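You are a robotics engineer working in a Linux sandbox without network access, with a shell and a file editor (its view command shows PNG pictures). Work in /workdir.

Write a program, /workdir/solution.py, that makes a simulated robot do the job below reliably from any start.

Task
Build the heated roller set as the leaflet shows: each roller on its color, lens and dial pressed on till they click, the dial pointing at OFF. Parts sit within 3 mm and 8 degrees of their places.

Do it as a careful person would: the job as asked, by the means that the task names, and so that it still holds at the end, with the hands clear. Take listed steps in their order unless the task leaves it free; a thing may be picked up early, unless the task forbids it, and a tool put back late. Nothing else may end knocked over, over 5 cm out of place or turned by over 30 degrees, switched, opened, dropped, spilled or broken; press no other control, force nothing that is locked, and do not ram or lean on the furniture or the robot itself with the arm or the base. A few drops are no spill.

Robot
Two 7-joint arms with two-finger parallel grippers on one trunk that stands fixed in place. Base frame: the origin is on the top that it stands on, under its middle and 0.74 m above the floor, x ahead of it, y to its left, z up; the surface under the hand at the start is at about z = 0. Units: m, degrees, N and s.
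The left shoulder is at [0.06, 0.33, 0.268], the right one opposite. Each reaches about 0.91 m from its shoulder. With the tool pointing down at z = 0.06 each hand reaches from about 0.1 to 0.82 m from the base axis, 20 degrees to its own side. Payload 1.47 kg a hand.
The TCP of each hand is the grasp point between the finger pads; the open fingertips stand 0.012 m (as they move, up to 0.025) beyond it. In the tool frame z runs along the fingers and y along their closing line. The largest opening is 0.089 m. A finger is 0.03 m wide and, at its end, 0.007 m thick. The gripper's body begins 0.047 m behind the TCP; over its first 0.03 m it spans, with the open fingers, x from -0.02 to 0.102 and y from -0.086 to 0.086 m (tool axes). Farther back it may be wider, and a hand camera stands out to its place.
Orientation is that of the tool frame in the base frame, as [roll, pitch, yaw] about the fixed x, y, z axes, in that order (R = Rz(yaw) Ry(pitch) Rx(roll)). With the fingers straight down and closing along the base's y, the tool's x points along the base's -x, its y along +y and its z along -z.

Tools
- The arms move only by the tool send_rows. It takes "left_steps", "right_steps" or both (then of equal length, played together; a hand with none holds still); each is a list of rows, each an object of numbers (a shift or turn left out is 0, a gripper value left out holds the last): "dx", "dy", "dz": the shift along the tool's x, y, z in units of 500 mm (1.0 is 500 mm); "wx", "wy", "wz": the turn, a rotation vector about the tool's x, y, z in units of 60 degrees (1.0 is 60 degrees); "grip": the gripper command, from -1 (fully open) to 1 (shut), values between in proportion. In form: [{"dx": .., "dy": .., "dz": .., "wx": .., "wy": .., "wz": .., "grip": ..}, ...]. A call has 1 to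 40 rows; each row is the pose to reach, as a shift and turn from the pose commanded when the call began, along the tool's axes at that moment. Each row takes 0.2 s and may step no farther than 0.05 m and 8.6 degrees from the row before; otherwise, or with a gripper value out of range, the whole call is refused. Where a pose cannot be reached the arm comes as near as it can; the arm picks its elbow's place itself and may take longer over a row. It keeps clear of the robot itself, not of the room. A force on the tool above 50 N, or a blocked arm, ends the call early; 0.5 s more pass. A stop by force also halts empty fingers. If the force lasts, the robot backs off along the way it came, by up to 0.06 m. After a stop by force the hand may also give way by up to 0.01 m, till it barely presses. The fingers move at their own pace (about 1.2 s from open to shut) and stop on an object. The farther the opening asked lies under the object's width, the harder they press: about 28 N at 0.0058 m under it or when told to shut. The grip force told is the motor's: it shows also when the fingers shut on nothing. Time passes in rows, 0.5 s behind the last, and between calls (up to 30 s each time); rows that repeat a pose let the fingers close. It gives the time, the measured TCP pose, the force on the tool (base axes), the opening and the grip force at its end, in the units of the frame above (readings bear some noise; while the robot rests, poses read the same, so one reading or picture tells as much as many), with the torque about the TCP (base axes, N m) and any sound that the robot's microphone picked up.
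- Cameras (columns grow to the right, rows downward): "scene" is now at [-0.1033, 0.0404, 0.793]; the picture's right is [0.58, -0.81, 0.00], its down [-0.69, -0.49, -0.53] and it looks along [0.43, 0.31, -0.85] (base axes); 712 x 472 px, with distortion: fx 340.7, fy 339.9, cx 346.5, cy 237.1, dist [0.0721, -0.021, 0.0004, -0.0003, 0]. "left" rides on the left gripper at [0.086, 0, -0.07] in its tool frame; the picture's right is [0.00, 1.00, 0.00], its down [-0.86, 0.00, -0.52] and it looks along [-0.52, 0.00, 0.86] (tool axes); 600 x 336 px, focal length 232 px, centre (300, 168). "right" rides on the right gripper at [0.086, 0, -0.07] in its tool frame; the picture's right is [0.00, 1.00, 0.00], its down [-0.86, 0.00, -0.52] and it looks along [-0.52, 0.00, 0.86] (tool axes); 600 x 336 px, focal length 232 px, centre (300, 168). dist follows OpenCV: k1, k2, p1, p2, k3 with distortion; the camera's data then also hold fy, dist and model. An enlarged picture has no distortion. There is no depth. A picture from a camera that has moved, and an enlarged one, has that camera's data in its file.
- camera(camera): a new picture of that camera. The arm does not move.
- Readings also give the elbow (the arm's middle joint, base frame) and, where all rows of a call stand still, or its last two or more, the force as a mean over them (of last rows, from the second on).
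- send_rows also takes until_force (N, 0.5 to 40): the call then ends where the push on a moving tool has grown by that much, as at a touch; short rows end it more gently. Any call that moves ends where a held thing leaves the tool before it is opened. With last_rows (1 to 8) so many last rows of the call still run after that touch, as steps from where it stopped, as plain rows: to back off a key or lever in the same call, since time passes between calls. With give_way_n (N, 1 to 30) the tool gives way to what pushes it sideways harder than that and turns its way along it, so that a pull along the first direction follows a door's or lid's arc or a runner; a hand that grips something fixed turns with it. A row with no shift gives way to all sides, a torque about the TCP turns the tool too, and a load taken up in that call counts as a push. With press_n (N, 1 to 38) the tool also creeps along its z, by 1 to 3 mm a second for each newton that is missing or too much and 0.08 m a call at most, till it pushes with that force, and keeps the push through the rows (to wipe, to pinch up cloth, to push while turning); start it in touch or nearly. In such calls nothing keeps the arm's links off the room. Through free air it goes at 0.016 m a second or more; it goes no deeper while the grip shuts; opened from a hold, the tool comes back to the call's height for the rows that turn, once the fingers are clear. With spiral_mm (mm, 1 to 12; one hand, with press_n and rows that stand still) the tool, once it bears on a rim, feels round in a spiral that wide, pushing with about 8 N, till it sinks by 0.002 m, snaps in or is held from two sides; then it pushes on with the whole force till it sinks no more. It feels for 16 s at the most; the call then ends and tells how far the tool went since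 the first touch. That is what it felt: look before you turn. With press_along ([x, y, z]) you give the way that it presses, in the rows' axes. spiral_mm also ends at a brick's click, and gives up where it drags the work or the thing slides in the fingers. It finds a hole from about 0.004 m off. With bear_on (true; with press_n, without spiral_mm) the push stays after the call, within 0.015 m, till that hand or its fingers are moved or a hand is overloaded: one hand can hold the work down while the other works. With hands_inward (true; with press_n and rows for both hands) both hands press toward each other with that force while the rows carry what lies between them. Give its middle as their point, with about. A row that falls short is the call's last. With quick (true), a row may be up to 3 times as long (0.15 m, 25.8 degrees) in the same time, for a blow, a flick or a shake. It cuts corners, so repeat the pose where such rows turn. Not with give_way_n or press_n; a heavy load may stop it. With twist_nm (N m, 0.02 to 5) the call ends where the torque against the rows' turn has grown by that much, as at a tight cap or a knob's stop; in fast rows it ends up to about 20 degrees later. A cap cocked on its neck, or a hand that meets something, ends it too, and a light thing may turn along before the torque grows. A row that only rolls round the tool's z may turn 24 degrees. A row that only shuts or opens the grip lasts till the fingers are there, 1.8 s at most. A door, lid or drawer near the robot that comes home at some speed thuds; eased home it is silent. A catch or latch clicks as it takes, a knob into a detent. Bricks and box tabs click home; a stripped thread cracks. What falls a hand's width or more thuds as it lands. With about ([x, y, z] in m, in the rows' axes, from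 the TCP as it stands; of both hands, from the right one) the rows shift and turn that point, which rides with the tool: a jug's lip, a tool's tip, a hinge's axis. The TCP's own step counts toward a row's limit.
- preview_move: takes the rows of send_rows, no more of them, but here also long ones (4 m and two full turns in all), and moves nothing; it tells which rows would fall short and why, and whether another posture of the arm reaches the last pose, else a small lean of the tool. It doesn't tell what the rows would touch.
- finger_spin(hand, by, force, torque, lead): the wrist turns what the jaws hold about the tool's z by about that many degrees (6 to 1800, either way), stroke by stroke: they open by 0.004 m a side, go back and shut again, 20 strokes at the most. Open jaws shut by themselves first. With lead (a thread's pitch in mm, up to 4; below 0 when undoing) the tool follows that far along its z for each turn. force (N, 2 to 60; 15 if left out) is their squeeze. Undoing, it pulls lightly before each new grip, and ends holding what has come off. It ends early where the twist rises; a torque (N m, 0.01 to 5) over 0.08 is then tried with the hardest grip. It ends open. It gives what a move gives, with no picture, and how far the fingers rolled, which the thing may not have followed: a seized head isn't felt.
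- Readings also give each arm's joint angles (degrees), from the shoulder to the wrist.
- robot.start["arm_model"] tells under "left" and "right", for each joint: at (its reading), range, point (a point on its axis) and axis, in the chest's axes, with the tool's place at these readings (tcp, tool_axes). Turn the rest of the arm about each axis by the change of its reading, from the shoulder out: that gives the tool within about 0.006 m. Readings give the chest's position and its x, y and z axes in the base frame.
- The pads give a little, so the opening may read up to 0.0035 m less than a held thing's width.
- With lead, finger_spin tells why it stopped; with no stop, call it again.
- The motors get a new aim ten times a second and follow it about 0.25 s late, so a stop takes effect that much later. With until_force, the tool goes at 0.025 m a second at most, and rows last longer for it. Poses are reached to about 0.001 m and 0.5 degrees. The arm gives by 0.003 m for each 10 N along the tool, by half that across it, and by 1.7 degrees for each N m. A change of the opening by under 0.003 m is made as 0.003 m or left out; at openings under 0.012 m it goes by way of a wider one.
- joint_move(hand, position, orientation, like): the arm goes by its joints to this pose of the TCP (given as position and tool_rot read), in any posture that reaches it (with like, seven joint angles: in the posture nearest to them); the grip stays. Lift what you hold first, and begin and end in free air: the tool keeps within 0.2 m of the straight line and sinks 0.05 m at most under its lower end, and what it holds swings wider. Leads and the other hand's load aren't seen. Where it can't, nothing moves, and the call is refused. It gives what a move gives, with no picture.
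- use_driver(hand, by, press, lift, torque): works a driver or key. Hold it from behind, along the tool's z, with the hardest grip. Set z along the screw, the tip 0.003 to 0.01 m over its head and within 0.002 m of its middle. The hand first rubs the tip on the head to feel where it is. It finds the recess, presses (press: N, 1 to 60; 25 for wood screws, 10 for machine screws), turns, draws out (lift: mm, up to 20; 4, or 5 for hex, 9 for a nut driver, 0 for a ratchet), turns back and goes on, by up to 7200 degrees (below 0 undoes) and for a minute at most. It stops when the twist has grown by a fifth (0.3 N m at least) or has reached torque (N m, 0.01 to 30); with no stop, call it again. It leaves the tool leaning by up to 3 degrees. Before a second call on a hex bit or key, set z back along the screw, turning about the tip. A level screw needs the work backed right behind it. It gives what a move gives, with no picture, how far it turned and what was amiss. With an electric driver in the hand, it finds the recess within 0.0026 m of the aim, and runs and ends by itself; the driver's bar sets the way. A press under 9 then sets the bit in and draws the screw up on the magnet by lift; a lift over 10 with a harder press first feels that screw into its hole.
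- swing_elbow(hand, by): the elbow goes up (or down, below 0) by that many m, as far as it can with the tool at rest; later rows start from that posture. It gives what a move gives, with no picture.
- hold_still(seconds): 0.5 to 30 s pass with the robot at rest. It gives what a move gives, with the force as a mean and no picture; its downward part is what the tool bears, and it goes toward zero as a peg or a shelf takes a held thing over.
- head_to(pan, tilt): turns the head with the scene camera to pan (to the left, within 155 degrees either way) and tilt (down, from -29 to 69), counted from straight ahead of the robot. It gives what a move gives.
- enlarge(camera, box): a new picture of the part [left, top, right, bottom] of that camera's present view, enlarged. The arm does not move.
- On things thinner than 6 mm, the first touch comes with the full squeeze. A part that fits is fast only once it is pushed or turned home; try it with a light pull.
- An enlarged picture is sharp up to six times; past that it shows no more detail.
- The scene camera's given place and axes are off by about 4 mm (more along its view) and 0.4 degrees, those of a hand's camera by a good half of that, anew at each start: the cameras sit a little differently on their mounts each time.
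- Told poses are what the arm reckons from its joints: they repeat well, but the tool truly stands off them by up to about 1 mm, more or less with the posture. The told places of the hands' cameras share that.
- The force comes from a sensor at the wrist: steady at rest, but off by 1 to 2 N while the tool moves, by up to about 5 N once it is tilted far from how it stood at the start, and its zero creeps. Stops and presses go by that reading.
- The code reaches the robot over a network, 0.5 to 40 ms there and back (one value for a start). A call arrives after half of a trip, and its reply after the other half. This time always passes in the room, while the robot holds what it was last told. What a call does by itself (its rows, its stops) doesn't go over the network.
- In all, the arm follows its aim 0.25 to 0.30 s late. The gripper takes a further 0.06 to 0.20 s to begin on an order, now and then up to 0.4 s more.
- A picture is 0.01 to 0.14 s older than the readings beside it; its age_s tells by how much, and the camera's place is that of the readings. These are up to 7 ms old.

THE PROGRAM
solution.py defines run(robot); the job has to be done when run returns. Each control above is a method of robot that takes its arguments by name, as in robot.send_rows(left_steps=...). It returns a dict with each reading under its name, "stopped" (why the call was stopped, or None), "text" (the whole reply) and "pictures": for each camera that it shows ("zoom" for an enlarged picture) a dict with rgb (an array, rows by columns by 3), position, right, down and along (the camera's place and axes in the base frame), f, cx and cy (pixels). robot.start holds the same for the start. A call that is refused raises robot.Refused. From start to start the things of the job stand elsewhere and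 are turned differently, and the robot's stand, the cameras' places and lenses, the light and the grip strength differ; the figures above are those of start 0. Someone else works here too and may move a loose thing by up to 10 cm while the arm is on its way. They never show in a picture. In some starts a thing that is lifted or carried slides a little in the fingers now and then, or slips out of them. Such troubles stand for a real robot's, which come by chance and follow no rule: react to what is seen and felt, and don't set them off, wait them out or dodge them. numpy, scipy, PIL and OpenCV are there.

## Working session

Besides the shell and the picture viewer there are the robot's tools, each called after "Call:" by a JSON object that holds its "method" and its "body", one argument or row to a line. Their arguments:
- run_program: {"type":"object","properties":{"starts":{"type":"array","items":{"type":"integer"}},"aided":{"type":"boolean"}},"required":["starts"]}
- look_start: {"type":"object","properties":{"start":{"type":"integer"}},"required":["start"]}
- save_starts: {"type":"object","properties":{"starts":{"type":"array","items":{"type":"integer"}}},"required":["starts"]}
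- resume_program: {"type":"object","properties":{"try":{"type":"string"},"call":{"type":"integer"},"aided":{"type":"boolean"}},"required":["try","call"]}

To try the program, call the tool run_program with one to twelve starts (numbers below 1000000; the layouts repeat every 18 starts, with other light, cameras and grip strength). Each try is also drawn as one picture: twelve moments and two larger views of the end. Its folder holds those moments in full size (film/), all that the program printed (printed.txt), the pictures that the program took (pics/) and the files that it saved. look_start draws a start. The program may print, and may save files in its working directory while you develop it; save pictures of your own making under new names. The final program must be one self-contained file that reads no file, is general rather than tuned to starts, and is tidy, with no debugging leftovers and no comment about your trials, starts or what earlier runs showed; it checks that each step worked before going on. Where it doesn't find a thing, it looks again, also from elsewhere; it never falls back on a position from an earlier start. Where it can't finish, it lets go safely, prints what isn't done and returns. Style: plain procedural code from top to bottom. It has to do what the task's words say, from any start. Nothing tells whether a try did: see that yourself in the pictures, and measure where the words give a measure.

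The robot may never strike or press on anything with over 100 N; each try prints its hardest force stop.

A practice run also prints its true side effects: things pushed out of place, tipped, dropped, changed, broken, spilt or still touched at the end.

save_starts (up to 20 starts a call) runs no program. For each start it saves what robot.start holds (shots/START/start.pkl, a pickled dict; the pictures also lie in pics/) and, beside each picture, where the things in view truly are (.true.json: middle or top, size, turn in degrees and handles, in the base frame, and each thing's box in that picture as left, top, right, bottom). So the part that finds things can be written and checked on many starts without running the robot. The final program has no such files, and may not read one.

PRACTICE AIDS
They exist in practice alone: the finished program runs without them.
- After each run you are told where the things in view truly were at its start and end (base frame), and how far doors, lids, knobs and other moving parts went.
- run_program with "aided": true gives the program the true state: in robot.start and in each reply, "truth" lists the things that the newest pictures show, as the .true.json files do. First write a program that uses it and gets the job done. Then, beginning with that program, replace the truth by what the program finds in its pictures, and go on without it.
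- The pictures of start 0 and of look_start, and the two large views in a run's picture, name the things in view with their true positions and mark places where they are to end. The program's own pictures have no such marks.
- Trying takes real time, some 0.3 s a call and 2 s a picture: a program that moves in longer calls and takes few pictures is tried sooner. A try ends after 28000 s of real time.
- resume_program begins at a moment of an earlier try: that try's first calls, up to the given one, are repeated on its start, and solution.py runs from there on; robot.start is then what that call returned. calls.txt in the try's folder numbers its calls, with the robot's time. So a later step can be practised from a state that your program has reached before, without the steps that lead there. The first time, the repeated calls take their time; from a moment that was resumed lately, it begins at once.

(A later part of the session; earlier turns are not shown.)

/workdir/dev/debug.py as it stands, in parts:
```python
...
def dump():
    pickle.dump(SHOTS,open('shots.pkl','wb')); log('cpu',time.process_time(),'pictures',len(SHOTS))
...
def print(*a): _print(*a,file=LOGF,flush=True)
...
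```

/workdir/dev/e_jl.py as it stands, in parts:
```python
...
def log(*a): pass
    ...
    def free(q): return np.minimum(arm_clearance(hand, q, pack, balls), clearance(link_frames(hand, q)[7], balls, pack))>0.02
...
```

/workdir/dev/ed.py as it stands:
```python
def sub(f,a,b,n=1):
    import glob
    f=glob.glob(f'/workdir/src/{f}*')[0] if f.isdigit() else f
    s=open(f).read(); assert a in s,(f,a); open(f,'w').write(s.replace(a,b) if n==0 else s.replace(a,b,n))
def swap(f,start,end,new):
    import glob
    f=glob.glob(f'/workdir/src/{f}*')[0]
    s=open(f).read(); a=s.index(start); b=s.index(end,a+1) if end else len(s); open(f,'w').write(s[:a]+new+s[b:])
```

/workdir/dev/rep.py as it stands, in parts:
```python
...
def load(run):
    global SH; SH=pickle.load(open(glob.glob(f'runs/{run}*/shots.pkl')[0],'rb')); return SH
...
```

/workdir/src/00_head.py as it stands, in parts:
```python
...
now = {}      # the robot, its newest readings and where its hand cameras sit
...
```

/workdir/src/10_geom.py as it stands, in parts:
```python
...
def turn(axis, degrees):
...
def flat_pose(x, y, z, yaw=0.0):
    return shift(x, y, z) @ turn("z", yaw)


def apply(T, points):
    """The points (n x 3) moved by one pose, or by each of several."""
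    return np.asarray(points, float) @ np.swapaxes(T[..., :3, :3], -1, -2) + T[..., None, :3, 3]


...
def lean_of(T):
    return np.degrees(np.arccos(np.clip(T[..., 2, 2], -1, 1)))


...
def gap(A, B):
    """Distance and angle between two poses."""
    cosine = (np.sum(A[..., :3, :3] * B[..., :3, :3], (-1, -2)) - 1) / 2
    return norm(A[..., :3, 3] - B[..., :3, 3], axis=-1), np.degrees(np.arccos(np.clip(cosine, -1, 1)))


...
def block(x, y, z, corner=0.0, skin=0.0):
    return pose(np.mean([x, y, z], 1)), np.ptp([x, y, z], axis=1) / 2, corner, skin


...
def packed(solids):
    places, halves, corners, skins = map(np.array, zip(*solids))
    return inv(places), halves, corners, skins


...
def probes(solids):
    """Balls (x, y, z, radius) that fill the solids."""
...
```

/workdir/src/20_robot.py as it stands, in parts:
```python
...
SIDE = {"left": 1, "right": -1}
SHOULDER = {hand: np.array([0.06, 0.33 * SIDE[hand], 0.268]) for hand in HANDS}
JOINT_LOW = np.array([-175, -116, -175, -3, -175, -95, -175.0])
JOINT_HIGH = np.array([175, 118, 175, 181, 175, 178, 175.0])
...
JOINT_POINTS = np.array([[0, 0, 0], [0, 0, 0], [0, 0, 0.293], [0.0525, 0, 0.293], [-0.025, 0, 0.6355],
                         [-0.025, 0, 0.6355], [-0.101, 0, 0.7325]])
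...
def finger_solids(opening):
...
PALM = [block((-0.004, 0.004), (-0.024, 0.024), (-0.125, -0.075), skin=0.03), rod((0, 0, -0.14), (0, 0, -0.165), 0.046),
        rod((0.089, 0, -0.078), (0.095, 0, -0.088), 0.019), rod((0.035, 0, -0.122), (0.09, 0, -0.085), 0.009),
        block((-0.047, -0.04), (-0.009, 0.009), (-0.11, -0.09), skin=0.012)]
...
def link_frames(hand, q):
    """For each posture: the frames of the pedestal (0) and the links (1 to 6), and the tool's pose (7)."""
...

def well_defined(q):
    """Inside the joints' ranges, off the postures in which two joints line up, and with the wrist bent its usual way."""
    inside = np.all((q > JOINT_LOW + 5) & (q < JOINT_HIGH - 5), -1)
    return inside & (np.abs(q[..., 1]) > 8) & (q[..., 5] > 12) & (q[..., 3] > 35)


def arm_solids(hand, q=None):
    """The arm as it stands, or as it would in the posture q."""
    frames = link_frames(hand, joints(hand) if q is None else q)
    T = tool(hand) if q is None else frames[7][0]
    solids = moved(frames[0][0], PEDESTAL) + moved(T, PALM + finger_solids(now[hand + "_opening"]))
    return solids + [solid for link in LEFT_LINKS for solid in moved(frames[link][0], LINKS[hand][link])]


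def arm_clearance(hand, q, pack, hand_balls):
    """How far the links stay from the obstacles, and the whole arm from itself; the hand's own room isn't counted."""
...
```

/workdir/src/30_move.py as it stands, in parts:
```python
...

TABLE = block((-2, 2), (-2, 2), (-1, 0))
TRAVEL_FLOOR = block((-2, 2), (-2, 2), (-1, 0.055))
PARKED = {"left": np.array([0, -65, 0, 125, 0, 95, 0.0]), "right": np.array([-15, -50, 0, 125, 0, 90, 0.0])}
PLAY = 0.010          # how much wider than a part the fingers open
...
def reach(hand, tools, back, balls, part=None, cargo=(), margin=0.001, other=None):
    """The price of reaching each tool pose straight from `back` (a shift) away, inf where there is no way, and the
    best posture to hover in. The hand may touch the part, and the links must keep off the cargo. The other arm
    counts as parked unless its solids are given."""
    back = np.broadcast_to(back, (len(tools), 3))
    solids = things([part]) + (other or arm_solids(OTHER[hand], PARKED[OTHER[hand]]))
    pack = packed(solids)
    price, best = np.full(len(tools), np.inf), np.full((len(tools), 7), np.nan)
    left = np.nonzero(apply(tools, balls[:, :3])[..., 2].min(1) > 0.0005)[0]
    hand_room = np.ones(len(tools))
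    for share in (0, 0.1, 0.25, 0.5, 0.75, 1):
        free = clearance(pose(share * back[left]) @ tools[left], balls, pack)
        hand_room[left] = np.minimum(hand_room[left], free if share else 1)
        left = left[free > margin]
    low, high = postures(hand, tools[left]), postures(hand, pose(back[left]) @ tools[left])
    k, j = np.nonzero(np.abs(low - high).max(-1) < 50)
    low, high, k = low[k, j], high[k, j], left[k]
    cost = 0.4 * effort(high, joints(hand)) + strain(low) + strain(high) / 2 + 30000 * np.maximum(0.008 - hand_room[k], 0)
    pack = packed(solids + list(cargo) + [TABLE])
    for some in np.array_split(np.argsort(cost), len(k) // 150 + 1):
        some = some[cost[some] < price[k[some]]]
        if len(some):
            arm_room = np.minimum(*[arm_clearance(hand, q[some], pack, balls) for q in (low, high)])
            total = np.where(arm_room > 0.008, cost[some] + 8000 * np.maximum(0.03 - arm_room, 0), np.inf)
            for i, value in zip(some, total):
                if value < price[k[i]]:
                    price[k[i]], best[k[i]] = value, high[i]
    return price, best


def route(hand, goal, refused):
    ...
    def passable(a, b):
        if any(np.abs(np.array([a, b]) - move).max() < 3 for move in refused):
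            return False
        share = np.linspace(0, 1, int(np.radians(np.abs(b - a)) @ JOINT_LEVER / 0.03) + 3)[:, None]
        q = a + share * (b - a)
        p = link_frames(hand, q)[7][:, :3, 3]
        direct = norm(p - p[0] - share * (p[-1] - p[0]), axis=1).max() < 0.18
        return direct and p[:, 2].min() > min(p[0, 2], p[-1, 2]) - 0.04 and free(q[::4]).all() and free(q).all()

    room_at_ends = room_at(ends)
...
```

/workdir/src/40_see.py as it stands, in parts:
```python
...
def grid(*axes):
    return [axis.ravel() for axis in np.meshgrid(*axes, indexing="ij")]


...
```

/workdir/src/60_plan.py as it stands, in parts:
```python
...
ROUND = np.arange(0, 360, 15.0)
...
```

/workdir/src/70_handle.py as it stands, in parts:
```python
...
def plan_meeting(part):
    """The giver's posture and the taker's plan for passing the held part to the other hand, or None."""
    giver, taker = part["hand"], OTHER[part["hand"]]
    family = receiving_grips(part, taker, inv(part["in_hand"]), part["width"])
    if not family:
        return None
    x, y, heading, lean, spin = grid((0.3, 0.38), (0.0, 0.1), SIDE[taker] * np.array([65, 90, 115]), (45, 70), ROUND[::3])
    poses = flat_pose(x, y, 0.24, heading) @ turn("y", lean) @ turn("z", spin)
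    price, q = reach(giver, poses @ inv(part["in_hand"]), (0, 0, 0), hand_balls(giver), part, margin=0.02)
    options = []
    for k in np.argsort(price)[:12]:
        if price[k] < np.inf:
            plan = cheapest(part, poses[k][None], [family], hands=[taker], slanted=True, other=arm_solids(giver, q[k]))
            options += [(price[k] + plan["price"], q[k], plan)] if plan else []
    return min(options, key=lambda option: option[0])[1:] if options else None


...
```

Call:
{"method": "resume_program", "body": {
  "try": "025_start2",
  "call": 397
}}

```text
start 2: the program ran to its end; ended at 886 s after 304 calls; force stops 0; side effects: rs lens is still touched; picture: runs/026_start2/film.png
truly, at the start (base frame, m): roller heater middle [0.385, 0.173, 0.05], turned -87.0 degrees; roller deck middle [0.203, 0.467, 0.018], turned -14.0 degrees; large roller middle [0.381, -0.116, 0.031], turned -90.0 degrees; large roller middle [0.453, -0.116, 0.031], turned -90.0 degrees; medium roller middle [0.185, -0.115, 0.031], turned 12.0 degrees; small roller middle [0.415, 0.018, 0.031], turned 159.0 degrees; small roller middle [0.309, -0.054, 0.031], turned -90.0 degrees; small roller middle [0.365, 0.023, 0.031], turned -2.0 degrees; small roller middle [0.112, 0.064, 0.031], turned -101.0 degrees; medium roller middle [0.309, 0.009, 0.031], turned -90.0 degrees; large roller middle [0.472, -0.014, 0.031], turned -87.0 degrees; large roller middle [0.358, -0.06, 0.031], turned -101.0 degrees; pin tub middle [0.212, 0.09, 0.018], turned 66.0 degrees; roller cover middle [0.404, 0.426, 0.05], turned -85.0 degrees; heat dial middle [0.093, -0.071, 0.009], turned -70.0 degrees; lamp lens middle [0.196, -0.169, 0.007], turned -170.0 degrees
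truly, at the end (base frame, m): roller heater middle [0.385, 0.172, 0.05], turned -87.0 degrees; roller deck middle [0.41, 0.173, 0.061], turned -87.0 degrees; large roller middle [0.384, 0.133, 0.083], turned -102.0 degrees; large roller middle [0.386, 0.092, 0.083], turned -87.0 degrees; medium roller middle [0.382, 0.172, 0.083], turned 60.0 degrees; small roller middle [0.442, 0.095, 0.083], turned 132.0 degrees; small roller middle [0.38, 0.213, 0.083], turned -72.0 degrees; small roller middle [0.379, 0.252, 0.083], turned 16.0 degrees; small roller middle [0.44, 0.135, 0.083], turned 7.0 degrees; medium roller middle [0.438, 0.175, 0.083], turned -148.0 degrees; large roller middle [0.435, 0.255, 0.083], turned -40.0 degrees; large roller middle [0.436, 0.215, 0.083], turned 7.0 degrees; pin tub middle [0.212, 0.09, 0.018], turned 66.0 degrees; roller cover middle [0.404, 0.426, 0.05], turned -85.0 degrees; heat dial middle [0.329, 0.1, 0.051], turned -89.0 degrees; lamp lens middle [-0.203, 0.23, 0.364], turned -122.0 degrees
[-13.6 -49.8  -0.7 124.9  -0.6  90.1 -89.3] [ 74.6  14.2   2.5 114.1  -0.9  51.7 -91.2]
303 13
```

```bash
cd /workdir && export OMP_NUM_THREADS=1 OPENBLAS_NUM_THREADS=1 && cat > dev/t40.py <<'EOF'
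exec(open('dev/lib.py').read())
np.set_printoptions(precision=0,suppress=True,linewidth=220)
now['left_opening']=now['right_opening']=0.03
balls=probes(PALM+finger_solids(0.03)); R=[]
for run in sys.argv[1:]:
  for hand,a,b,c,st,o,dt,op in pickle.load(open(glob.glob(f'runs/{run}*/log.pkl')[0],'rb')):
    q=np.linspace(a,b,41); F=link_frames(hand,q); T=F[7]
    res='REF' if c is None else 'OFF' if np.abs(c-b).max()>20 else 'ok'
    tilt=180-lean_of(T); p=T[:,:3,3]; sh=np.linspace(0,1,41)[:,None]
    up0=T[0,2,:3]; up1=T[-1,2,:3]; ups=T[:,2,:3]
    ang=lambda u,v: np.degrees(np.arccos(np.clip(u@v,-1,1)))
    own=1000*arm_clearance(hand,q,packed([TABLE]),balls).min()
    dev=norm(p-p[0]-sh*(p[-1]-p[0]),axis=1).max()
    R.append(dict(res=res,a=a,b=b,c=c,line=f"{res} dt {dt:.1f} op {op*1000:.0f} tilt {tilt[0]:.0f} {tilt[-1]:.0f} max {tilt.max():.0f} up01 {ang(up0,up1):.0f} upmax {ang(ups,up0).max():.0f} own {own:.0f} dev {dev*1000:.0f} sink {1000*(min(p[0,2],p[-1,2])-p[:,2].min()):.0f} len {norm(p[-1]-p[0])*1000:.0f} rot {gap(T[0],T[-1])[1]:.0f}",off=0 if c is None else np.abs(c-b).max()))
for r in R:
    if r['res']!='ok': print(r['line'],r['a'],r['b'],r['c'] if r['c'] is not None else '')
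print()
for r in R:
    if r['res']=='ok' and (r['off']>6 or abs(r['b'][1]+65)+abs(r['b'][0])<0.01): print(r['line'],r['a'],r['b'],round(r['off']))
pickle.dump(R,open('/tmp/R.pkl','wb'))
EOF
python dev/t40.py 026
```

```text
REF dt 0.0 op 8 tilt 44 25 max 44 up01 28 upmax 38 own 35 dev 29 sink 20 len 141 rot 160 [  27.  -23.   -1.  101.   17.  143. -141.] [  0. -65.   0. 125.   0.  95. -23.] 
REF dt 0.0 op 8 tilt 13 25 max 25 up01 27 upmax 32 own 35 dev 96 sink 0 len 471 rot 154 [ 29.  24.  38.  71. -24.  99. -86.] [  0. -65.   0. 125.   0.  95.  54.] 
REF dt 0.0 op 8 tilt 23 16 max 23 up01 25 upmax 25 own 35 dev 15 sink 0 len 36 rot 39 [  2.  10.  68.  99.  11.  90. -36.] [-16. -22.  82.  99.   9.  95. -70.] 
REF dt 0.0 op 8 tilt 35 25 max 35 up01 28 upmax 28 own 35 dev 23 sink 0 len 286 rot 60 [ -5. -22.  -0. 105.   6.  63. -51.] [  0. -65.   0. 125.   0.  95.  16.] 
REF dt 0.0 op 8 tilt 34 25 max 34 up01 59 upmax 59 own 35 dev 17 sink 0 len 174 rot 113 [ 23. -27.  28. 106. -20. 111. -44.] [  0. -65.   0. 125.   0.  95.  18.] 
REF dt 0.0 op 8 tilt 80 25 max 80 up01 56 upmax 112 own 35 dev 32 sink 0 len 168 rot 147 [ -50.  -24.   54.  130.  -44.  116. -163.] [  0. -65.   0. 125.   0.  95.  59.] 
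REF dt 0.0 op 8 tilt 42 79 max 79 up01 70 upmax 70 own 35 dev 16 sink 0 len 134 rot 70 [ -2. -69. -18. 147.   2.  64. 109.] [  10. -100.   18.  160.  -35.   61.  113.] 
OFF dt 2.2 op 8 tilt 25 47 max 47 up01 38 upmax 38 own 35 dev 4 sink 0 len 123 rot 66 [ -0. -65.   0. 125.   0.  95.  17.] [-10. -80.  14. 132.  19.  80. -43.] [ 20. -73.  12. 132.  -5.  76. -20.]
REF dt 0.0 op 8 tilt 95 25 max 95 up01 106 upmax 113 own 35 dev 62 sink 0 len 220 rot 173 [  8. -10.  31. 148. -69. 107. -85.] [  0. -65.   0. 125.   0.  95.  17.] 
REF dt 0.0 op 8 tilt 97 25 max 97 up01 117 upmax 127 own 35 dev 75 sink 4 len 281 rot 177 [ -37.  -34.   36.  137.  -91.   57. -112.] [  0. -65.   0. 125.   0.  95. -11.] 
REF dt 0.0 op 8 tilt 26 25 max 26 up01 36 upmax 44 own 35 dev 32 sink 0 len 277 rot 164 [-26. -21.  39. 131.  -9.  80. -87.] [  0. -65.   0. 125.   0.  95.  58.] 
OFF dt 3.2 op 8 tilt 41 47 max 48 up01 31 upmax 31 own 35 dev 98 sink 0 len 478 rot 47 [  5. -52.  14. 139. -26.  74.  11.] [ -7. -97.  -1. 109. -37. 124.  -2.] [-113.  -51.  -33.  112.   23.  109.  -88.]
REF dt 0.0 op 8 tilt 47 41 max 47 up01 31 upmax 34 own 35 dev 166 sink 0 len 478 rot 47 [-113.  -51.  -33.  112.   23.  109.  -88.] [  5. -52.  14. 139. -26.  74.  11.] 
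OFF dt 1.5 op 8 tilt 30 15 max 30 up01 43 upmax 43 own 35 dev 25 sink 0 len 109 rot 44 [ -78.  -52.  -16.  107.    5.  149. -128.] [-28. -87.  -4. 126. -25. 133. -87.] [-115.  -75.   -9.  132.   -5.  110. -160.]
OFF dt 2.0 op 8 tilt 2 19 max 19 up01 17 upmax 17 own 35 dev 4 sink 0 len 69 rot 26 [-148.  -78.   -4.  147.   -5.  109.  -53.] [-151.  -90.    2.  140.   -6.  113.  -36.] [-94. -86.   4. 137. -17. 125.  14.]
REF dt 0.0 op 8 tilt 19 49 max 49 up01 35 upmax 35 own 35 dev 8 sink 0 len 25 rot 39 [-144.  -81.  -20.  144.  -20.   95.  -67.] [-153. -102.    4.  169.  -31.   77.  -55.] 
REF dt 0.0 op 8 tilt 47 24 max 47 up01 67 upmax 67 own 35 dev 62 sink 18 len 494 rot 74 [-118.   14.  -94.  134.  -35.   65. -160.] [ -66.  -12. -106.  127.   -8.   27. -160.] 

ok dt 1.8 op 8 tilt 22 3 max 22 up01 25 upmax 25 own 35 dev 9 sink 0 len 193 rot 29 [  81.   14.  -34.   94.   -7.   90. -141.] [  89.   15.  -30.   91.    9.   73. -146.] 8
ok dt 2.1 op 8 tilt 61 25 max 61 up01 85 upmax 85 own 35 dev 108 sink 31 len 279 rot 98 [-69. -61.  17. 140. -35. 147. -21.] [  0. -65.   0. 125.   0.  95.  21.] 0
ok dt 1.9 op 8 tilt 42 25 max 42 up01 46 upmax 46 own 35 dev 7 sink 0 len 135 rot 77 [ -2. -69. -18. 147.   2.  64. 109.] [  0. -65.   0. 125.   0.  95.  51.] 1
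ok dt 1.0 op 8 tilt 49 69 max 69 up01 26 upmax 26 own 35 dev 5 sink 0 len 95 rot 26 [-48. -62.  19. 136. -34. 118.  59.] [-51. -66.  31. 131. -45. 117.  62.] 9
ok dt 1.3 op 8 tilt 30 25 max 30 up01 43 upmax 43 own 35 dev 25 sink 0 len 182 rot 63 [-15. -54.   6. 137. -19. 117.  40.] [  0. -65.   0. 125.   0.  95.  17.] 0
ok dt 3.5 op 8 tilt 76 25 max 76 up01 98 upmax 98 own 35 dev 34 sink 0 len 233 rot 140 [ -25.  -61.   37.  139.  -15.   29. -130.] [  0. -65.   0. 125.   0.  95. -27.] 0
ok dt 1.6 op 8 tilt 36 25 max 36 up01 20 upmax 20 own 35 dev 12 sink 0 len 232 rot 20 [ 10. -79.  13. 171. -14.  62.  45.] [  0. -65.   0. 125.   0.  95.  30.] 1
```

```bash
cd /workdir && export OMP_NUM_THREADS=1 OPENBLAS_NUM_THREADS=1 && cat > dev/t41.py <<'EOF'
exec(open('dev/lib.py').read())
np.set_printoptions(precision=0,suppress=True,linewidth=220)
R=pickle.load(open('/tmp/R.pkl','rb'))
rows=[]
for r in R:
    q=np.linspace(r['a'],r['b'],41); F=link_frames('left',q)
    w=apply(F[5],[JOINT_POINTS[5]])[:,0]-SHOULDER['left']
    out=w[:,0]*np.cos(np.radians(-q[:,0]))+w[:,1]*np.sin(np.radians(-q[:,0]))
    rad=np.hypot(w[:,0],w[:,1])
    sing=np.hypot(q[:,1],90-np.abs(q[:,2]))
    rows.append((r['res'],1000*rad.min(),1000*rad[-1],1000*out[-1],q[:,1].min(),q[-1,1],sing.min(),r['off'],r['a'][1]*r['b'][1]<0,r))
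print('by wrist radius')
for x in sorted(rows,key=lambda x:x[1])[:70]: print(x[0],np.array(x[1:8]),x[9]['a'],x[9]['b'])
print('crossing')
for x in sorted(rows,key=lambda x:x[6])[:25]: print(x[0],np.array(x[1:8]),x[8],x[9]['a'],x[9]['b'])
EOF
python dev/t41.py
```

```text
by wrist radius
ok [  2.  53. -53. -72. -72. 111.   2.] [ -1. -65.   0. 125.   0.  95.  50.] [ -2. -72.   1. 122.  -2.  91.  66.]
REF [   3.   84.  -40. -100. -100.  100.    0.] [ -2. -69. -18. 147.   2.  64. 109.] [  10. -100.   18.  160.  -35.   61.  113.]
ok [  9.  26.  17. -86. -78. 116.   3.] [-94. -86.   4. 137. -17. 125.  14.] [-148.  -78.   -4.  147.   -5.  109.  -53.]
OFF [ 11. 107. -60. -80. -80. 110.  30.] [ -0. -65.   0. 125.   0.  95.  17.] [-10. -80.  14. 132.  19.  80. -43.]
ok [ 12.  24.  -3. -69. -69. 111.   0.] [  0. -65.   0. 125.   0.  95.  21.] [ -3. -69.  -4. 128.  -6. 103.  26.]
OFF [ 13.  84. -82. -90. -90. 116.  57.] [-148.  -78.   -4.  147.   -5.  109.  -53.] [-151.  -90.    2.  140.   -6.  113.  -36.]
ok [ 14. 156. 131. -65. -52.  92.   0.] [ -1. -65.   0. 125.   0.  95.  30.] [  5. -52.  15. 139. -26.  74.  11.]
REF [  14.   17.  -12. -102. -102.  107.    0.] [-144.  -81.  -20.  144.  -20.   95.  -67.] [-153. -102.    4.  169.  -31.   77.  -55.]
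REF [ 15.  15.  15. -65. -65.  91.   0.] [  27.  -23.   -1.  101.   17.  143. -141.] [  0. -65.   0. 125.   0.  95. -23.]
REF [ 15.  15.  15. -65. -65.  58.   0.] [ 29.  24.  38.  71. -24.  99. -86.] [  0. -65.   0. 125.   0.  95.  54.]
REF [ 15.  15.  15. -65. -65.  92.   0.] [ -5. -22.  -0. 105.   6.  63. -51.] [  0. -65.   0. 125.   0.  95.  16.]
REF [ 15.  15.  15. -65. -65.  67.   0.] [ 23. -27.  28. 106. -20. 111. -44.] [  0. -65.   0. 125.   0.  95.  18.]
REF [ 15.  15.  15. -65. -65.  43.   0.] [ -50.  -24.   54.  130.  -44.  116. -163.] [  0. -65.   0. 125.   0.  95.  59.]
ok [ 15.  15.  15. -65. -65.  95.   0.] [-69. -61.  17. 140. -35. 147. -21.] [  0. -65.   0. 125.   0.  95.  21.]
ok [ 15.  15.  15. -69. -65. 100.   1.] [ -2. -69. -18. 147.   2.  64. 109.] [  0. -65.   0. 125.   0.  95.  51.]
ok [ 15.  15.  15. -65. -65. 100.   0.] [-15. -54.   6. 137. -19. 117.  40.] [  0. -65.   0. 125.   0.  95.  17.]
REF [ 15.  15.  15. -65. -65.  60.   0.] [  8. -10.  31. 148. -69. 107. -85.] [  0. -65.   0. 125.   0.  95.  17.]
REF [ 15.  15.  15. -65. -65.  64.   0.] [ -37.  -34.   36.  137.  -91.   57. -112.] [  0. -65.   0. 125.   0.  95. -11.]
ok [ 15.  15.  15. -65. -65.  81.   0.] [ -25.  -61.   37.  139.  -15.   29. -130.] [  0. -65.   0. 125.   0.  95. -27.]
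REF [ 15.  15.  15. -65. -65.  56.   0.] [-26. -21.  39. 131.  -9.  80. -87.] [  0. -65.   0. 125.   0.  95.  58.]
ok [ 15.  15.  15. -79. -65. 110.   1.] [ 10. -79.  13. 171. -14.  62.  45.] [  0. -65.   0. 125.   0.  95.  30.]
ok [ 15. 158.  33. -65. -54.  86.   1.] [  0. -65.  -0. 125.  -0.  95. -26.] [ 15. -54.  23. 114.  10. 107. -47.]
ok [ 22.  22.  18. -78. -78. 101.   4.] [-137.  -66.  -13.  142.    0.   97.  -80.] [-153.  -78.   -2.  147.   -4.  109.  -57.]
ok [ 23.  49.  48. -70. -58. 106.   0.] [ -3. -70.  -4. 128.  -6. 103.  26.] [  2. -58.  -2. 120.   7. 108.   9.]
ok [ 23.  25.  24. -84. -79. 110.   0.] [-22. -84. -19. 137.   3. 108.  40.] [ -4. -79.  -1. 152.   6.  99.  35.]
ok [ 25. 113.  92. -73. -54.  97.   0.] [ -3. -73.   1. 122.  -1.  91.  65.] [ -9. -54.  10. 127.  10.  82.  60.]
ok [ 25.  33.  31. -82. -82. 119.   1.] [ -4. -80.  -1. 152.   6.  99.  34.] [ -6. -82.  -2. 157.  -3.  80.  35.]
ok [ 26.  72. -29. -73. -73. 106.   0.] [  2. -58.  -2. 120.   7. 108.   9.] [ -8. -73.  10. 128.   0. 118.  41.]
ok [ 29. 104.  -3. -79. -79. 106.   4.] [-145.  -78.   -4.  147.   -6.  109.  -51.] [-148.  -79.  -19.  145.  -18.   94.  -70.]
ok [ 33. 112.  80. -82. -68. 100.   2.] [ -6. -82.  -2. 157.  -2.  80.  34.] [ 12. -68. -17. 154.   0.  65. 109.]
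ok [ 35.  68.  53. -70. -64. 105.   1.] [ 15. -70.   5. 137. -12.  60. -21.] [  3. -64.  -7. 133.   2.  63. -42.]
ok [ 40.  40.  25. -73. -70. 107.   1.] [ 20. -73.  12. 132.  -5.  76. -20.] [ 15. -70.   5. 137. -12.  60. -21.]
ok [ 48.  67.  41. -66. -66. 105.   1.] [  4. -64.  -7. 133.   2.  63. -41.] [  5. -66.   9. 134.   5.  75. -48.]
ok [ 49.  65.  23. -67. -57.  99.   6.] [ -89.  -67.   -4.  111.   14.  139. -111.] [ -90.  -57.   -9.  113.    0.  145. -128.]
OFF [  55.  302. -302.  -97.  -97.   92.  105.] [  5. -52.  14. 139. -26.  74.  11.] [ -7. -97.  -1. 109. -37. 124.  -2.]
ok [ 65. 116.  28. -75. -52.  90.   0.] [-115.  -75.   -9.  132.   -5.  110. -160.] [ -78.  -52.  -16.  107.    5.  149. -128.]
ok [ 67.  99.  34. -72. -72. 102.   0.] [  6. -66.   8. 134.   4.  75. -47.] [ 14. -72.  17. 143.  10.  84. -32.]
ok [ 73.  82. -51. -74. -74. 108.   1.] [ -9. -73.  10. 128.   0. 118.  40.] [  5. -74.  10. 125.   1. 119.  33.]
ok [ 73. 118.  24. -58. -53.  90.   2.] [ -85.  -58.  -10.  113.    1.  145. -122.] [ -77.  -53.  -17.  107.    6.  149. -126.]
ok [ 73.  73. -68. -67. -67. 100.   5.] [ -94.  -65.  -14.  112.   -6.  145. -114.] [ -94.  -67.   -4.  110.   14.  140. -116.]
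ok [ 75.  75.  27. -55. -55.  77.   3.] [ -79.  -43.  -26.  104.  -43.  150. -106.] [ -81.  -55.  -10.  111.  -22.  150. -100.]
ok [ 78. 129.   8. -56. -54.  89.   2.] [-78. -56. -11. 110. -21. 150. -96.] [-80. -54. -19. 107. -49. 127. -94.]
ok [ 78.  78.  67. -79. -79.  78.   0.] [ 41. -28.  17. 150.   2.  71.  19.] [ 11. -79.  13. 171. -14.  62.  46.]
ok [ 79. 130. -64. -84. -84. 110.   1.] [ -4. -78.   4. 123.  12. 117.  38.] [-22. -84. -19. 137.   3. 108.  41.]
ok [ 80.  86. -83. -78. -78. 109.   0.] [  5. -74.  10. 125.   1. 119.  33.] [ -5. -78.   3. 123.  12. 117.  38.]
OFF [  89.  137. -135.  -87.  -87.   90.   86.] [ -78.  -52.  -16.  107.    5.  149. -128.] [-28. -87.  -4. 126. -25. 133. -87.]
ok [ 95.  95.  73. -64. -64.  90.   6.] [-125.  -64.  -28.  145.   -3.   92.  -82.] [-143.  -64.  -11.  142.    3.   97.  -84.]
ok [ 96.  96.  59. -59. -59.  88.   0.] [-43. -58.  25. 136. -35. 135.  38.] [-34. -59.  12. 127. -21. 118.  56.]
ok [ 96. 128. 124. -59. -54.  98.   1.] [-34. -59.  12. 127. -21. 118.  56.] [-14. -54.   6. 137. -19. 117.  40.]
ok [ 99. 169.  81. -72. -61.  87.   2.] [ 14. -72.  17. 143.  10.  84. -32.] [ 20. -61.  28. 145.  13.  87. -24.]
ok [100. 100.  80. -56. -56.  95.   1.] [-26. -53.  11. 130.   6.  80.  78.] [-27. -56.   9. 127. -11.  83.  65.]
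ok [100. 133. 117. -57. -53.  96.   1.] [-28. -57.   9. 127. -11.  83.  64.] [-21. -53.  10. 132. -15.  85.  79.]
ok [103. 103. -42. -64. -64.  56.   6.] [-110.  -36.  -48.  106.   13.  128.  -77.] [ -99.  -64.  -14.  112.   -7.  145. -120.]
ok [108. 127. -16. -81. -76. 103.   3.] [-144.  -81.  -20.  144.  -20.   95.  -67.] [-137.  -76.  -22.  138.  -47.   74. -112.]
ok [112. 129. 106. -55. -53.  95.   0.] [ -9. -55.  10. 127.  10.  81.  60.] [-26. -53.  11. 129.   6.  81.  78.]
ok [113. 114.  53. -70. -70. 100.   3.] [ 14. -69. -18. 154.  -2.  65. 111.] [  1. -70. -19. 147.  -1.  63. 111.]
ok [117. 157. -29. -60. -60.  90.   3.] [ -79.  -52.  -16.  107.    5.  149. -128.] [ -74.  -60.  -23.  110.  -27.  135. -127.]
REF [120. 156. 131. -52. -52.  77.   0.] [-113.  -51.  -33.  112.   23.  109.  -88.] [  5. -52.  14. 139. -26.  74.  11.]
ok [127. 140.  57. -78. -58.  91.   1.] [-134.  -78.  -22.  137.  -49.   76. -110.] [-148.  -58.  -20.  127.  -63.   86. -136.]
ok [128. 190.  67. -52. -43.  77.   1.] [ -68.  -52.  -18.  101.  -41.  138. -120.] [ -79.  -43.  -26.  104.  -43.  150. -106.]
ok [128. 128.  82. -62. -62.  91.   2.] [-55. -59.  20. 141. -30. 151. -38.] [-70. -62.  17. 141. -36. 146. -23.]
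ok [128. 129.  33. -54. -53.  89.   1.] [-78. -54. -19. 107. -50. 128. -93.] [-77. -53. -18. 110. -53. 125. -78.]
ok [129. 249. -23. -61. -61.  79.   1.] [-76. -53. -18. 110. -54. 125. -78.] [-124.  -61.  -40.  119.  -48.  129.  -78.]
ok [130. 133.  67. -62. -62.  94.   0.] [-22. -53.  11. 132. -14.  85.  78.] [-48. -62.  19. 136. -34. 117.  58.]
ok [130. 130.  -8. -61. -53.  89.   2.] [ -70.  -61.  -23.  110.  -28.  136. -124.] [ -67.  -53.  -19.  101.  -41.  139. -119.]
ok [132. 184.  11. -66. -66.  89.   9.] [-48. -62.  19. 136. -34. 118.  59.] [-51. -66.  31. 131. -45. 117.  62.]
ok [139. 386. 356. -58.  12.  67.   0.] [-149.  -58.  -20.  127.  -63.   85. -137.] [-144.   12.  -24.  129.  -40.   93. -118.]
ok [150. 150.  89. -60. -60.  86.   2.] [-64. -57.  25. 152. -49. 126. -97.] [-57. -60.  22. 142. -30. 150. -41.]
ok [157. 230.  25. -55. -55.  77.   2.] [ 16. -54.  23. 114.  10. 107. -46.] [ 16. -55.  36. 119.  14. 100. -50.]
ok [157. 165.  57. -65. -65.  89.   4.] [ -74.  -59.   23.  139.  -42.  125. -120.] [ -82.  -65.   29.  142.  -47.  127. -118.]
crossing
ok [404. 404.  49.   8.   8.   8.   2.] False [-131.   15.  -89.   99.   25.  121.   15.] [-128.    8.  -90.   96.   16.  125.   -5.]
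REF [ 350.  382. -130.  -12.  -12.    9.    0.] True [-118.   14.  -94.  134.  -35.   65. -160.] [ -66.  -12. -106.  127.   -8.   27. -160.]
ok [399. 466. 248.   7.  35.  10.   1.] False [-127.    7.  -97.  109.  -37.   86. -136.] [-115.   35.  -77.  101.  -52.   69. -143.]
ok [395. 418. 182. -23.  11.  11.   3.] True [-108.  -23.   91.  115.   16.  162.   97.] [-40.  11.  70. 110.  10. 103.   9.]
ok [396. 399. -44. -19. -19.  11.   1.] True [-70.  10.  75. 105.  30.  95.  41.] [-71. -19.  85. 113.   7. 111.  81.]
ok [397. 398. -12.   9.   9.  11.   2.] False [-116.   39.  -97.  117.  -53.   84. -150.] [-128.    9.  -97.  110.  -35.   85. -137.]
ok [410. 425. 188.   8.  11.  12.   3.] False [   4.    8.   81.   94.    6.   64. -124.] [ -0.  11.  71.  99.  10.  89. -36.]
ok [330. 385.  94. -21.  10.  12.   2.] True [ -6. -21.  71. 137.   9.  90. -30.] [-37.  10.  80. 124. -15.  93. -10.]
ok [410. 410. 114.   8.   8.  12.   0.] False [ -15.   29.   79.   84.  -14.   93. -160.] [   4.    8.   81.   94.    5.   64. -123.]
ok [399. 399.  94.  13.  28.  14.   1.] False [-21.  13.  95. 105.   5.  88.  18.] [-48.  28.  89. 120.  11.  85.  13.]
ok [372. 374.  69.  14.  23.  14.   2.] False [-129.   14.  -91.  128.  -44.   68. -156.] [-134.   23.  -87.  129.  -40.   76. -169.]
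ok [410. 410. 127.  12.  12.  14.   2.] False [-146.   19.  -82.   82.   26.   96.    4.] [-127.   12.  -83.   88.   36.  102.   19.]
ok [385. 402.  26.  13.  13.  14.   0.] False [-40.  24.  84. 126.   4.  91. -20.] [-22.  13.  95. 105.   4.  87.  18.]
ok [350. 400.  92.  14.  40.  15.   2.] False [-118.   14.  -94.  134.  -35.   65. -160.] [-116.   40.  -98.  117.  -51.   83. -151.]
ok [411. 417. 129.  11.  15.  15.   2.] False [-129.   11.  -80.   88.   36.  102.   20.] [-125.   15.  -85.   92.   23.  114.   26.]
ok [385. 385.  99.   9.  25.  15.   1.] False [-36.   9.  78. 124. -14.  92. -11.] [-40.  25.  84. 126.   4.  91. -19.]
ok [413. 413.  92.  14.  17.  16.   2.] False [-126.   14.  -83.   92.   22.  113.   27.] [-131.   17.  -90.   99.   26.  122.   13.]
ok [361. 372.  33.  16.  16.  16.   2.] False [-146.   24.  -48.  136.  -73.   85. -165.] [-129.   16.  -91.  128.  -43.   67. -158.]
REF [394. 404. -63. -22. -22.  16.   0.] True [  2.  10.  68.  99.  11.  90. -36.] [-16. -22.  82.  99.   9.  95. -70.]
ok [403. 422. 153.  12.  12.  16.   2.] False [-18.  22.  99.  99.   8.  90.  14.] [-20.  12.  78.  98.   4.  97.  25.]
ok [365. 420. 146.  12.  12.  17.   3.] False [-21.  30. 115. 106.  13.  84.  45.] [-72.  12.  77. 105.  28.  95.  42.]
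ok [326. 326.  52. -13. -13.  17.   4.] True [-37.  10.  67. 110.  11. 104.   9.] [ -64.  -13.   78.  141.  -37.  102. -100.]
ok [350. 350.  10.  17.  17.  17.   2.] False [-135.   21.  -86.  129.  -42.   78. -168.] [-118.   17.  -94.  135.  -33.   64. -162.]
ok [422. 435. 238.  13.  13.  17.   3.] False [-21.  14.  79.  97.   3.  97.  25.] [-25.  13.  64. 100.  -3. 101.  22.]
ok [320. 357.  48. -22. -22.  18.   4.] False [-71. -16.  82. 143. -52. 104. -89.] [ -60.  -22.   73.  128.  -39.  132. -154.]
```

```bash
cd /workdir && cat dev/ed.py dev/lib.py dev/t30.py
```

```text
def sub(f,a,b,n=1):
    import glob
    f=glob.glob(f'/workdir/src/{f}*')[0] if f.isdigit() else f
    s=open(f).read(); assert a in s,(f,a); open(f,'w').write(s.replace(a,b) if n==0 else s.replace(a,b,n))
def swap(f,start,end,new):
    import glob
    f=glob.glob(f'/workdir/src/{f}*')[0]
    s=open(f).read(); a=s.index(start); b=s.index(end,a+1) if end else len(s); open(f,'w').write(s[:a]+new+s[b:])
import time,glob,pickle,re,sys,json
for _f in sorted(glob.glob('src/[0-8]*.py')): exec(compile(open(_f).read(),_f,'exec'))
np.set_printoptions(precision=3,suppress=True,linewidth=170)
def twist(T): return np.r_[T[:3,3]*1e3,Rotation.from_matrix(T[:3,:3]).as_rotvec(degrees=True)]
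def draw(view,model,T,im=None,col=None):
    im=view['rgb'].clip(0,255).astype(np.uint8).copy() if im is None else im
    P,D=outline(model,T,view)
    if len(P):
        uv,n=edge_normals(view,T,P,D); off,tr=nearest_edges(view,uv,n,np.full(len(P),2.5))
        for p,o,t in zip(uv,off,tr): cv2.circle(im,tuple(np.round(p*16).astype(int)),16,col or ((0,255,0) if t>0 and abs(o)<1 else (255,0,0)),-1,cv2.LINE_AA,4)
    return im
def sheet(ims,cols=3,f='pics/a.png'):
    H=max(i.shape[0] for i in ims);W=max(i.shape[1] for i in ims)
    ims=[np.pad(i,((0,H-i.shape[0]),(0,W-i.shape[1]),(0,0))) for i in ims]
    while len(ims)%cols: ims.append(ims[0]*0)
    cv2.imwrite(f,np.vstack([np.hstack(ims[r:r+cols]) for r in range(0,len(ims),cols)])[:,:,::-1])
def old_mount(L,hand):
    F=[(S[h+'_opening'],c) for t,h,S,c in L if t=='finger' and h==hand]; shots=[]
    for k,(o,c) in enumerate(F):
        c=dict(c); r=c['rgb']
        if k==0: c['rgb']=r[:,:420]
        elif k==1: c['rgb']=r[:,180:]; c['cx']-=180
        else: c['rgb']=r[:,60:540]; c['cx']-=60
        shots.append(c)
    return mount_from_fingers(shots,(F[0][0],F[2][0]))
def load_views(d,tags):
    L=pickle.load(open(d+'/log.pkl','rb')); M={h:old_mount(L,h)[0] for h in HANDS}; out=[]
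    for t,h,S,c in L:
        if t in tags:
            now.update(S); v=make_view(c,tool(h)@M[h]); v['solids']=arm_solids(h); v['tool']=tool(h); v['tag']=t
            v['told']=pose(c['position'],np.array([c['right'],c['down'],c['along']]).T)@inv(NOMINAL_MOUNT)@M[h]; out.append(v)
    return out
def ortho(views,T,hx,hy,res):
    X,Y=np.meshgrid(np.arange(-hx,hx,res),np.arange(hy,-hy,-res)); P=apply(T,np.stack([X,Y,0*X],-1).reshape(-1,3)).reshape(X.shape+(3,))
    im=np.zeros(X.shape+(3,),np.float32)
    for v in views:
        uv=project(v,P); m=in_picture(v,uv,0); im[m]=sample(v['rgb'],uv)[m]
    return im.clip(0,255).astype(np.uint8)
NAMES={'roller deck':'deck','small roller':'small','heat dial':'dial','lamp lens':'lens','pin tub':'tub','medium roller':'medium','roller heater':'heater','large roller':'large','roller cover':'cover','roller set leaflet':'leaflet'}
def things(s):
    T={}
    for k in (s%18,s%18+18):
      for c in ['scene','left','right']:
        for t in json.load(open(f'shots/{k}/pics/000_{c}.true.json'))['things']:
            if t['name'] in NAMES and not any(n==t['name'] and norm(np.subtract(p,t['centre']))<0.008 for n,p in T): T[(t['name'],tuple(t['centre']))]=dict(t,kind=NAMES[t['name']])
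    return [T[k] for k in sorted(T)]
exec(open('dev/lib.py').read().replace('def things(s)','def truth(s)')); exec(open('src/90_run.py').read())
def log(*a): pass
OFF={1:(-.05,.05),9:(-.1,0),11:(0,-.1),12:(-.1,0),14:(0,-.15)}
def put(h,q):
    T=link_frames(h,q)[7][0]; now.update({h+'_joint angles':q,h+'_position':T[:3,3],h+'_tool_rot':Rotation.from_matrix(T[:3,:3]).as_euler('xyz',degrees=True),h+'_opening':0.04})
def setup(s):
    now.clear(); room.clear(); parts[:]=list_parts(); now['busy hand']='left'; TH=truth(s)
    for h in HANDS: put(h,PARKED[h])
    ox,oy=OFF.get(s,(0,0)); now['mat']=T=flat_pose(0.3465+ox,0.3+oy,0,-90); room['mast']=MAST
    stand=MODELS['leaflet']['solids']; lf=[flat_pose(*t['centre'][:2],0,t['yaw'])@shift(y=-0.0965) for t in TH if t['kind']=='leaflet']
    room['leaflet']=(moved(lf[0],stand) if lf else [])+moved(T@shift(0.57,0.165),stand)
    room["walls"] = moved(T, [block((-2, -0.362), (-2, 2), (-1, 2)), block((-2, 2), (0.4, 2), (-1, 2))])
    for t in TH:
        k=t['kind']; p=next((p for p in parts if p['kind']==k and p['T'] is None),None)
        if p is None: continue
        if k=='lens': p['T']=flat_pose(*t['centre'][:2],0,t['yaw']+180)@lying(7,19.4)
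        else: p['T']=flat_pose(*t['centre'][:2],max(0,t['centre'][2]-t['size'][2]/2) if k=='deck' else 0,t['yaw']-(90 if k=='dial' else 0)*0)
if __name__=='__main__':
  for s in map(int,sys.argv[1:]):
    setup(s); out=[]; t0=time.time()
    for p in parts[1:]:
        if p['T'] is None: out.append(p['kind']+'?')
        else:
            try:
                pl=plan_pick(p); G=pl['G']; now['busy hand']=pl['hand']
                out.append(f"{p['kind'][:3]}:{pl['hand'][0]}{pl['price']:.0f}"+({'seat':'','hand over':'H','set down':'SD'}[pl['purpose']])+(f"/{180-lean_of(G):.0f}" if 1<180-lean_of(G)<89 else '')+('s' if pl['back'][2]<0.089 else '')+('/long' if pl['width']>0.05 else ''))
            except Trouble as e: out.append(p['kind']+':FAIL')
        p['seated']=True; note({})
    print(s,'%.0fs'%(time.time()-t0),*out,flush=True)
```

```bash
cd /workdir && export OMP_NUM_THREADS=1 OPENBLAS_NUM_THREADS=1 && cat > /tmp/e.py <<'EOF'
exec(open('dev/ed.py').read())
swap('20','def well_defined(q):','def arm_solids','''def wrist_lean(q):
    """How far the line from the shoulder to the wrist leans from the upright (degrees)."""
    wrist = JOINT_POINTS[3] + turn("y", q[..., 3])[..., :3, :3] @ (JOINT_POINTS[4] - JOINT_POINTS[3])
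    lift, twist_ = np.radians(q[..., 1]), np.radians(q[..., 2])
    height = np.cos(lift) * wrist[..., 2] - np.sin(lift) * np.cos(twist_) * wrist[..., 0]
    return np.degrees(np.arccos(np.clip(height / norm(wrist, axis=-1), -1, 1)))


def well_defined(q):
    """Inside the joints' ranges, off the postures in which two joints line up, and with the wrist bent its usual way."""
    inside = np.all((q > JOINT_LOW + 5) & (q < JOINT_HIGH - 5), -1)
    return inside & (np.abs(q[..., 1]) > 8) & (q[..., 1] > -70) & (q[..., 5] > 12) & (q[..., 3] > 35) & (wrist_lean(q) > 20)


'''.replace('twist_','swivel'))
sub('30','PARKED = {"left": np.array([0, -65, 0, 125, 0, 95, 0.0]), "right": np.array([-15, -50, 0, 125, 0, 90, 0.0])}','PARKED = {"left": np.array([-20, -32, 0, 108, 0, 100, 0.0]), "right": np.array([-15, -40, 0, 125, 0, 90, 0.0])}')
sub('30','''        direct = norm(p - p[0] - share * (p[-1] - p[0]), axis=1).max() < 0.18
        return direct and p[:, 2].min() > min(p[0, 2], p[-1, 2]) - 0.04 and free(q[::4]).all() and free(q).all()
''','''        direct = norm(p - p[0] - share * (p[-1] - p[0]), axis=1).max() < 0.18 and p[:, 2].min() > min(p[0, 2], p[-1, 2]) - 0.04
        locked = a[1] * b[1] < 0 and abs(abs(q[np.argmin(np.abs(q[:, 1])), 2]) - 90) < 28
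        regular = not locked and wrist_lean(q).min() > min(17, wrist_lean(a) - 1)
        return direct and regular and free(q[::4]).all() and free(q).all()
''')
sub('30','pack = packed(solids + list(cargo) + [TABLE])','pack = packed(solids + list(cargo) + [TRAVEL_FLOOR])')
sub('30','''TABLE = block((-2, 2), (-2, 2), (-1, 0))
''','')
sub('70','''    x, y, heading, lean, spin = grid((0.3, 0.38), (0.0, 0.1), SIDE[taker] * np.array([65, 90, 115]), (45, 70), ROUND[::3])
    poses = flat_pose(x, y, 0.24, heading)''','''    x, y, heading, lean, spin = grid((0.3, 0.38), (-0.06, 0.08), SIDE[taker] * np.array([65, 90, 115]), (45, 70), ROUND[::3])
    poses = flat_pose(x, y, 0.25, heading)''')
EOF
python /tmp/e.py; sed -i 's/plan_pick(p)/plan_pick([p])/; s/OFF={1:/OFF={2:(0,-.1),1:/' dev/t30.py; (python dev/t30.py 0 1 2 3 4 5 6 7 8 > /tmp/a.txt &  python dev/t30.py 9 10 11 12 13 14 15 16 17 > /tmp/b.txt; wait); cat /tmp/a.txt /tmp/b.txt
```

```text
Traceback (most recent call last):
  File "/workdir/dev/t30.py", line 28, in <module>
    p['seated']=True; note({})
                      ~~~~^^^^
  File "src/30_move.py", line 19, in note
    now["clicks"] += any(sound in str(reply.get("heard")) for sound in ("snap", "click"))
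    ~~~^^^^^^^^^^
KeyError: 'clicks'
Traceback (most recent call last):
  File "/workdir/dev/t30.py", line 28, in <module>
    p['seated']=True; note({})
                      ~~~~^^^^
  File "src/30_move.py", line 19, in note
    now["clicks"] += any(sound in str(reply.get("heard")) for sound in ("snap", "click"))
    ~~~^^^^^^^^^^
KeyError: 'clicks'
```

```bash
cd /workdir && export OMP_NUM_THREADS=1 OPENBLAS_NUM_THREADS=1 && sed -i "s/now\['busy hand'\]='left';/now['busy hand']='left'; now['clicks']=0;/" dev/t30.py; (python dev/t30.py 0 1 2 3 4 5 6 7 8 > /tmp/a.txt &  python dev/t30.py 9 10 11 12 13 14 15 16 17 > /tmp/b.txt; wait); cat /tmp/a.txt /tmp/b.txt
```

```text
0 1s dec:l513/25 lar:l147 lar:l164 lar:l92 lar:l72 med:l214 med:l141 sma:l234 sma:l216 sma:l161 sma:l145 dia:l230 len:l135H tub:l330/15 cov:l144
1 2s dec:l526/25 lar:l168 lar:l169 lar:l167 lar:l146 med:l168 med:l230 sma:l256/30 sma:l126 sma:l217 sma:l165 dia:l521/30 len:l126H tub:l356/30 cov:l177
2 1s dec:l476/15 lar:l140 lar:l141 lar:l140 lar:l122 med:l194 med:l176 sma:l233 sma:l212 sma:l162 sma:l112 dia:l293/15 len:l55H tub:l208 cov:l115
3 1s dec:l370 lar:l203 lar:l156 lar:l133 lar:l108 med:l161 med:l168 sma:l208 sma:l199 sma:l143 sma:l87 dia:l211 len:l165H tub:r199 cov:l190
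4 1s dec:l360 lar:l96 lar:l125 lar:l69 lar:l79 med:l172 med:l147 sma:r152 sma:l202 sma:l178 sma:l148 dia:r264 len:l312H tub? cov:l136
5 2s deck? lar:l165 lar:l128 lar:l81 lar:l77 med:l250 med:l174 sma:l324 sma:l174 sma:l173 sma:l157 dia:l356/30s len:l125H tub:r226/15 cov:l196
6 1s dec:l389 lar:l205 lar:l164 lar:l120 lar:l86 med:l225 med:l147 sma:l218 sma:l222 sma:l165 sma:l109 dia:l185 len:l108H tub:l342/30 cov:l175
7 1s dec:l321 lar:l100 lar:l171 lar:l95 lar:l78 med:l197 med:l150 sma:l176 sma:l220 sma:l180 sma:l110 dia:l261 len:l61H tub:r208/15 cov:l177
8 1s dec:r329 lar:l133 lar:l76 lar:l106 lar:l97 med:l202 med:l159 sma:l182 sma:l156 sma:l158 sma:l209 dia:l162 len:l55H tub:l335/30 cov:l85
9 2s dec:l459 lar:l189 lar:l151 lar:l212 lar:l157 med:l216 med:l250 sma:l267/30 sma:l146 sma:l235 sma:l250 dia:r917/45s len:l221H tub:r184 cov:l168
10 1s dec:l284 lar:l155 lar:l94 lar:l73 lar:l77 med:l156 med:l169 sma:l246 sma:l211 sma:l192 sma:l132 dia:l206 len:l75H tub:l393/30 cov:l137
11 1s dec:l354 lar:l97 lar:l104 lar:l119 lar:l103 med:l146 med:l158 sma:l216 sma:l200 sma:l94 sma:l94 dia:l178 len:l55H tub:r161 cov:l159
12 2s dec:l467/15 lar:l154 lar:l163 lar:l114 lar:l117 med:l210 med:l207 sma:l199 sma:l124 sma:l175 sma:l214 dia:l207SD/30s len:l243SD tub:l395/30 cov:l90
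13 1s dec:l330 lar:l165/15 lar:l238 lar:l80 lar:l78 med:l196 med:l158 sma:l230/15 sma:l141 sma:l183 sma:r144 dia:l298 len:l196SD tub? cov:l160
14 1s dec:r338/8 lar:l137 lar:l132 lar:l125 lar:l121 med:l192 med:l105 sma:l261/15 sma:l172 sma:l99 sma:l92 dia:l198 len:l58H tub:r191 cov:l153
15 2s dec:l680/25 lar:l155 lar:l131 lar:l68 lar:l73 med:l145 med:l173 sma:l262/15 sma:l183 sma:l179/15 sma:l140 dia:l264 len:l131H tub:l318/15 cov:l165
16 1s dec:l309 lar:l163 lar:l168 lar:l81 lar:l142 med:l186 med:l152 sma:l348/15 sma:l196 sma:l184 sma:l164 dia:r196 len:l96H tub? cov:l159
17 2s dec:l376 lar:l141 lar:l166 lar:l70 lar:l69 med:l167 med:l140 sma:l168 sma:l198 sma:l164 sma:l132 dia:r241/15 len:r194SDs tub:r170/15 cov:l195
```

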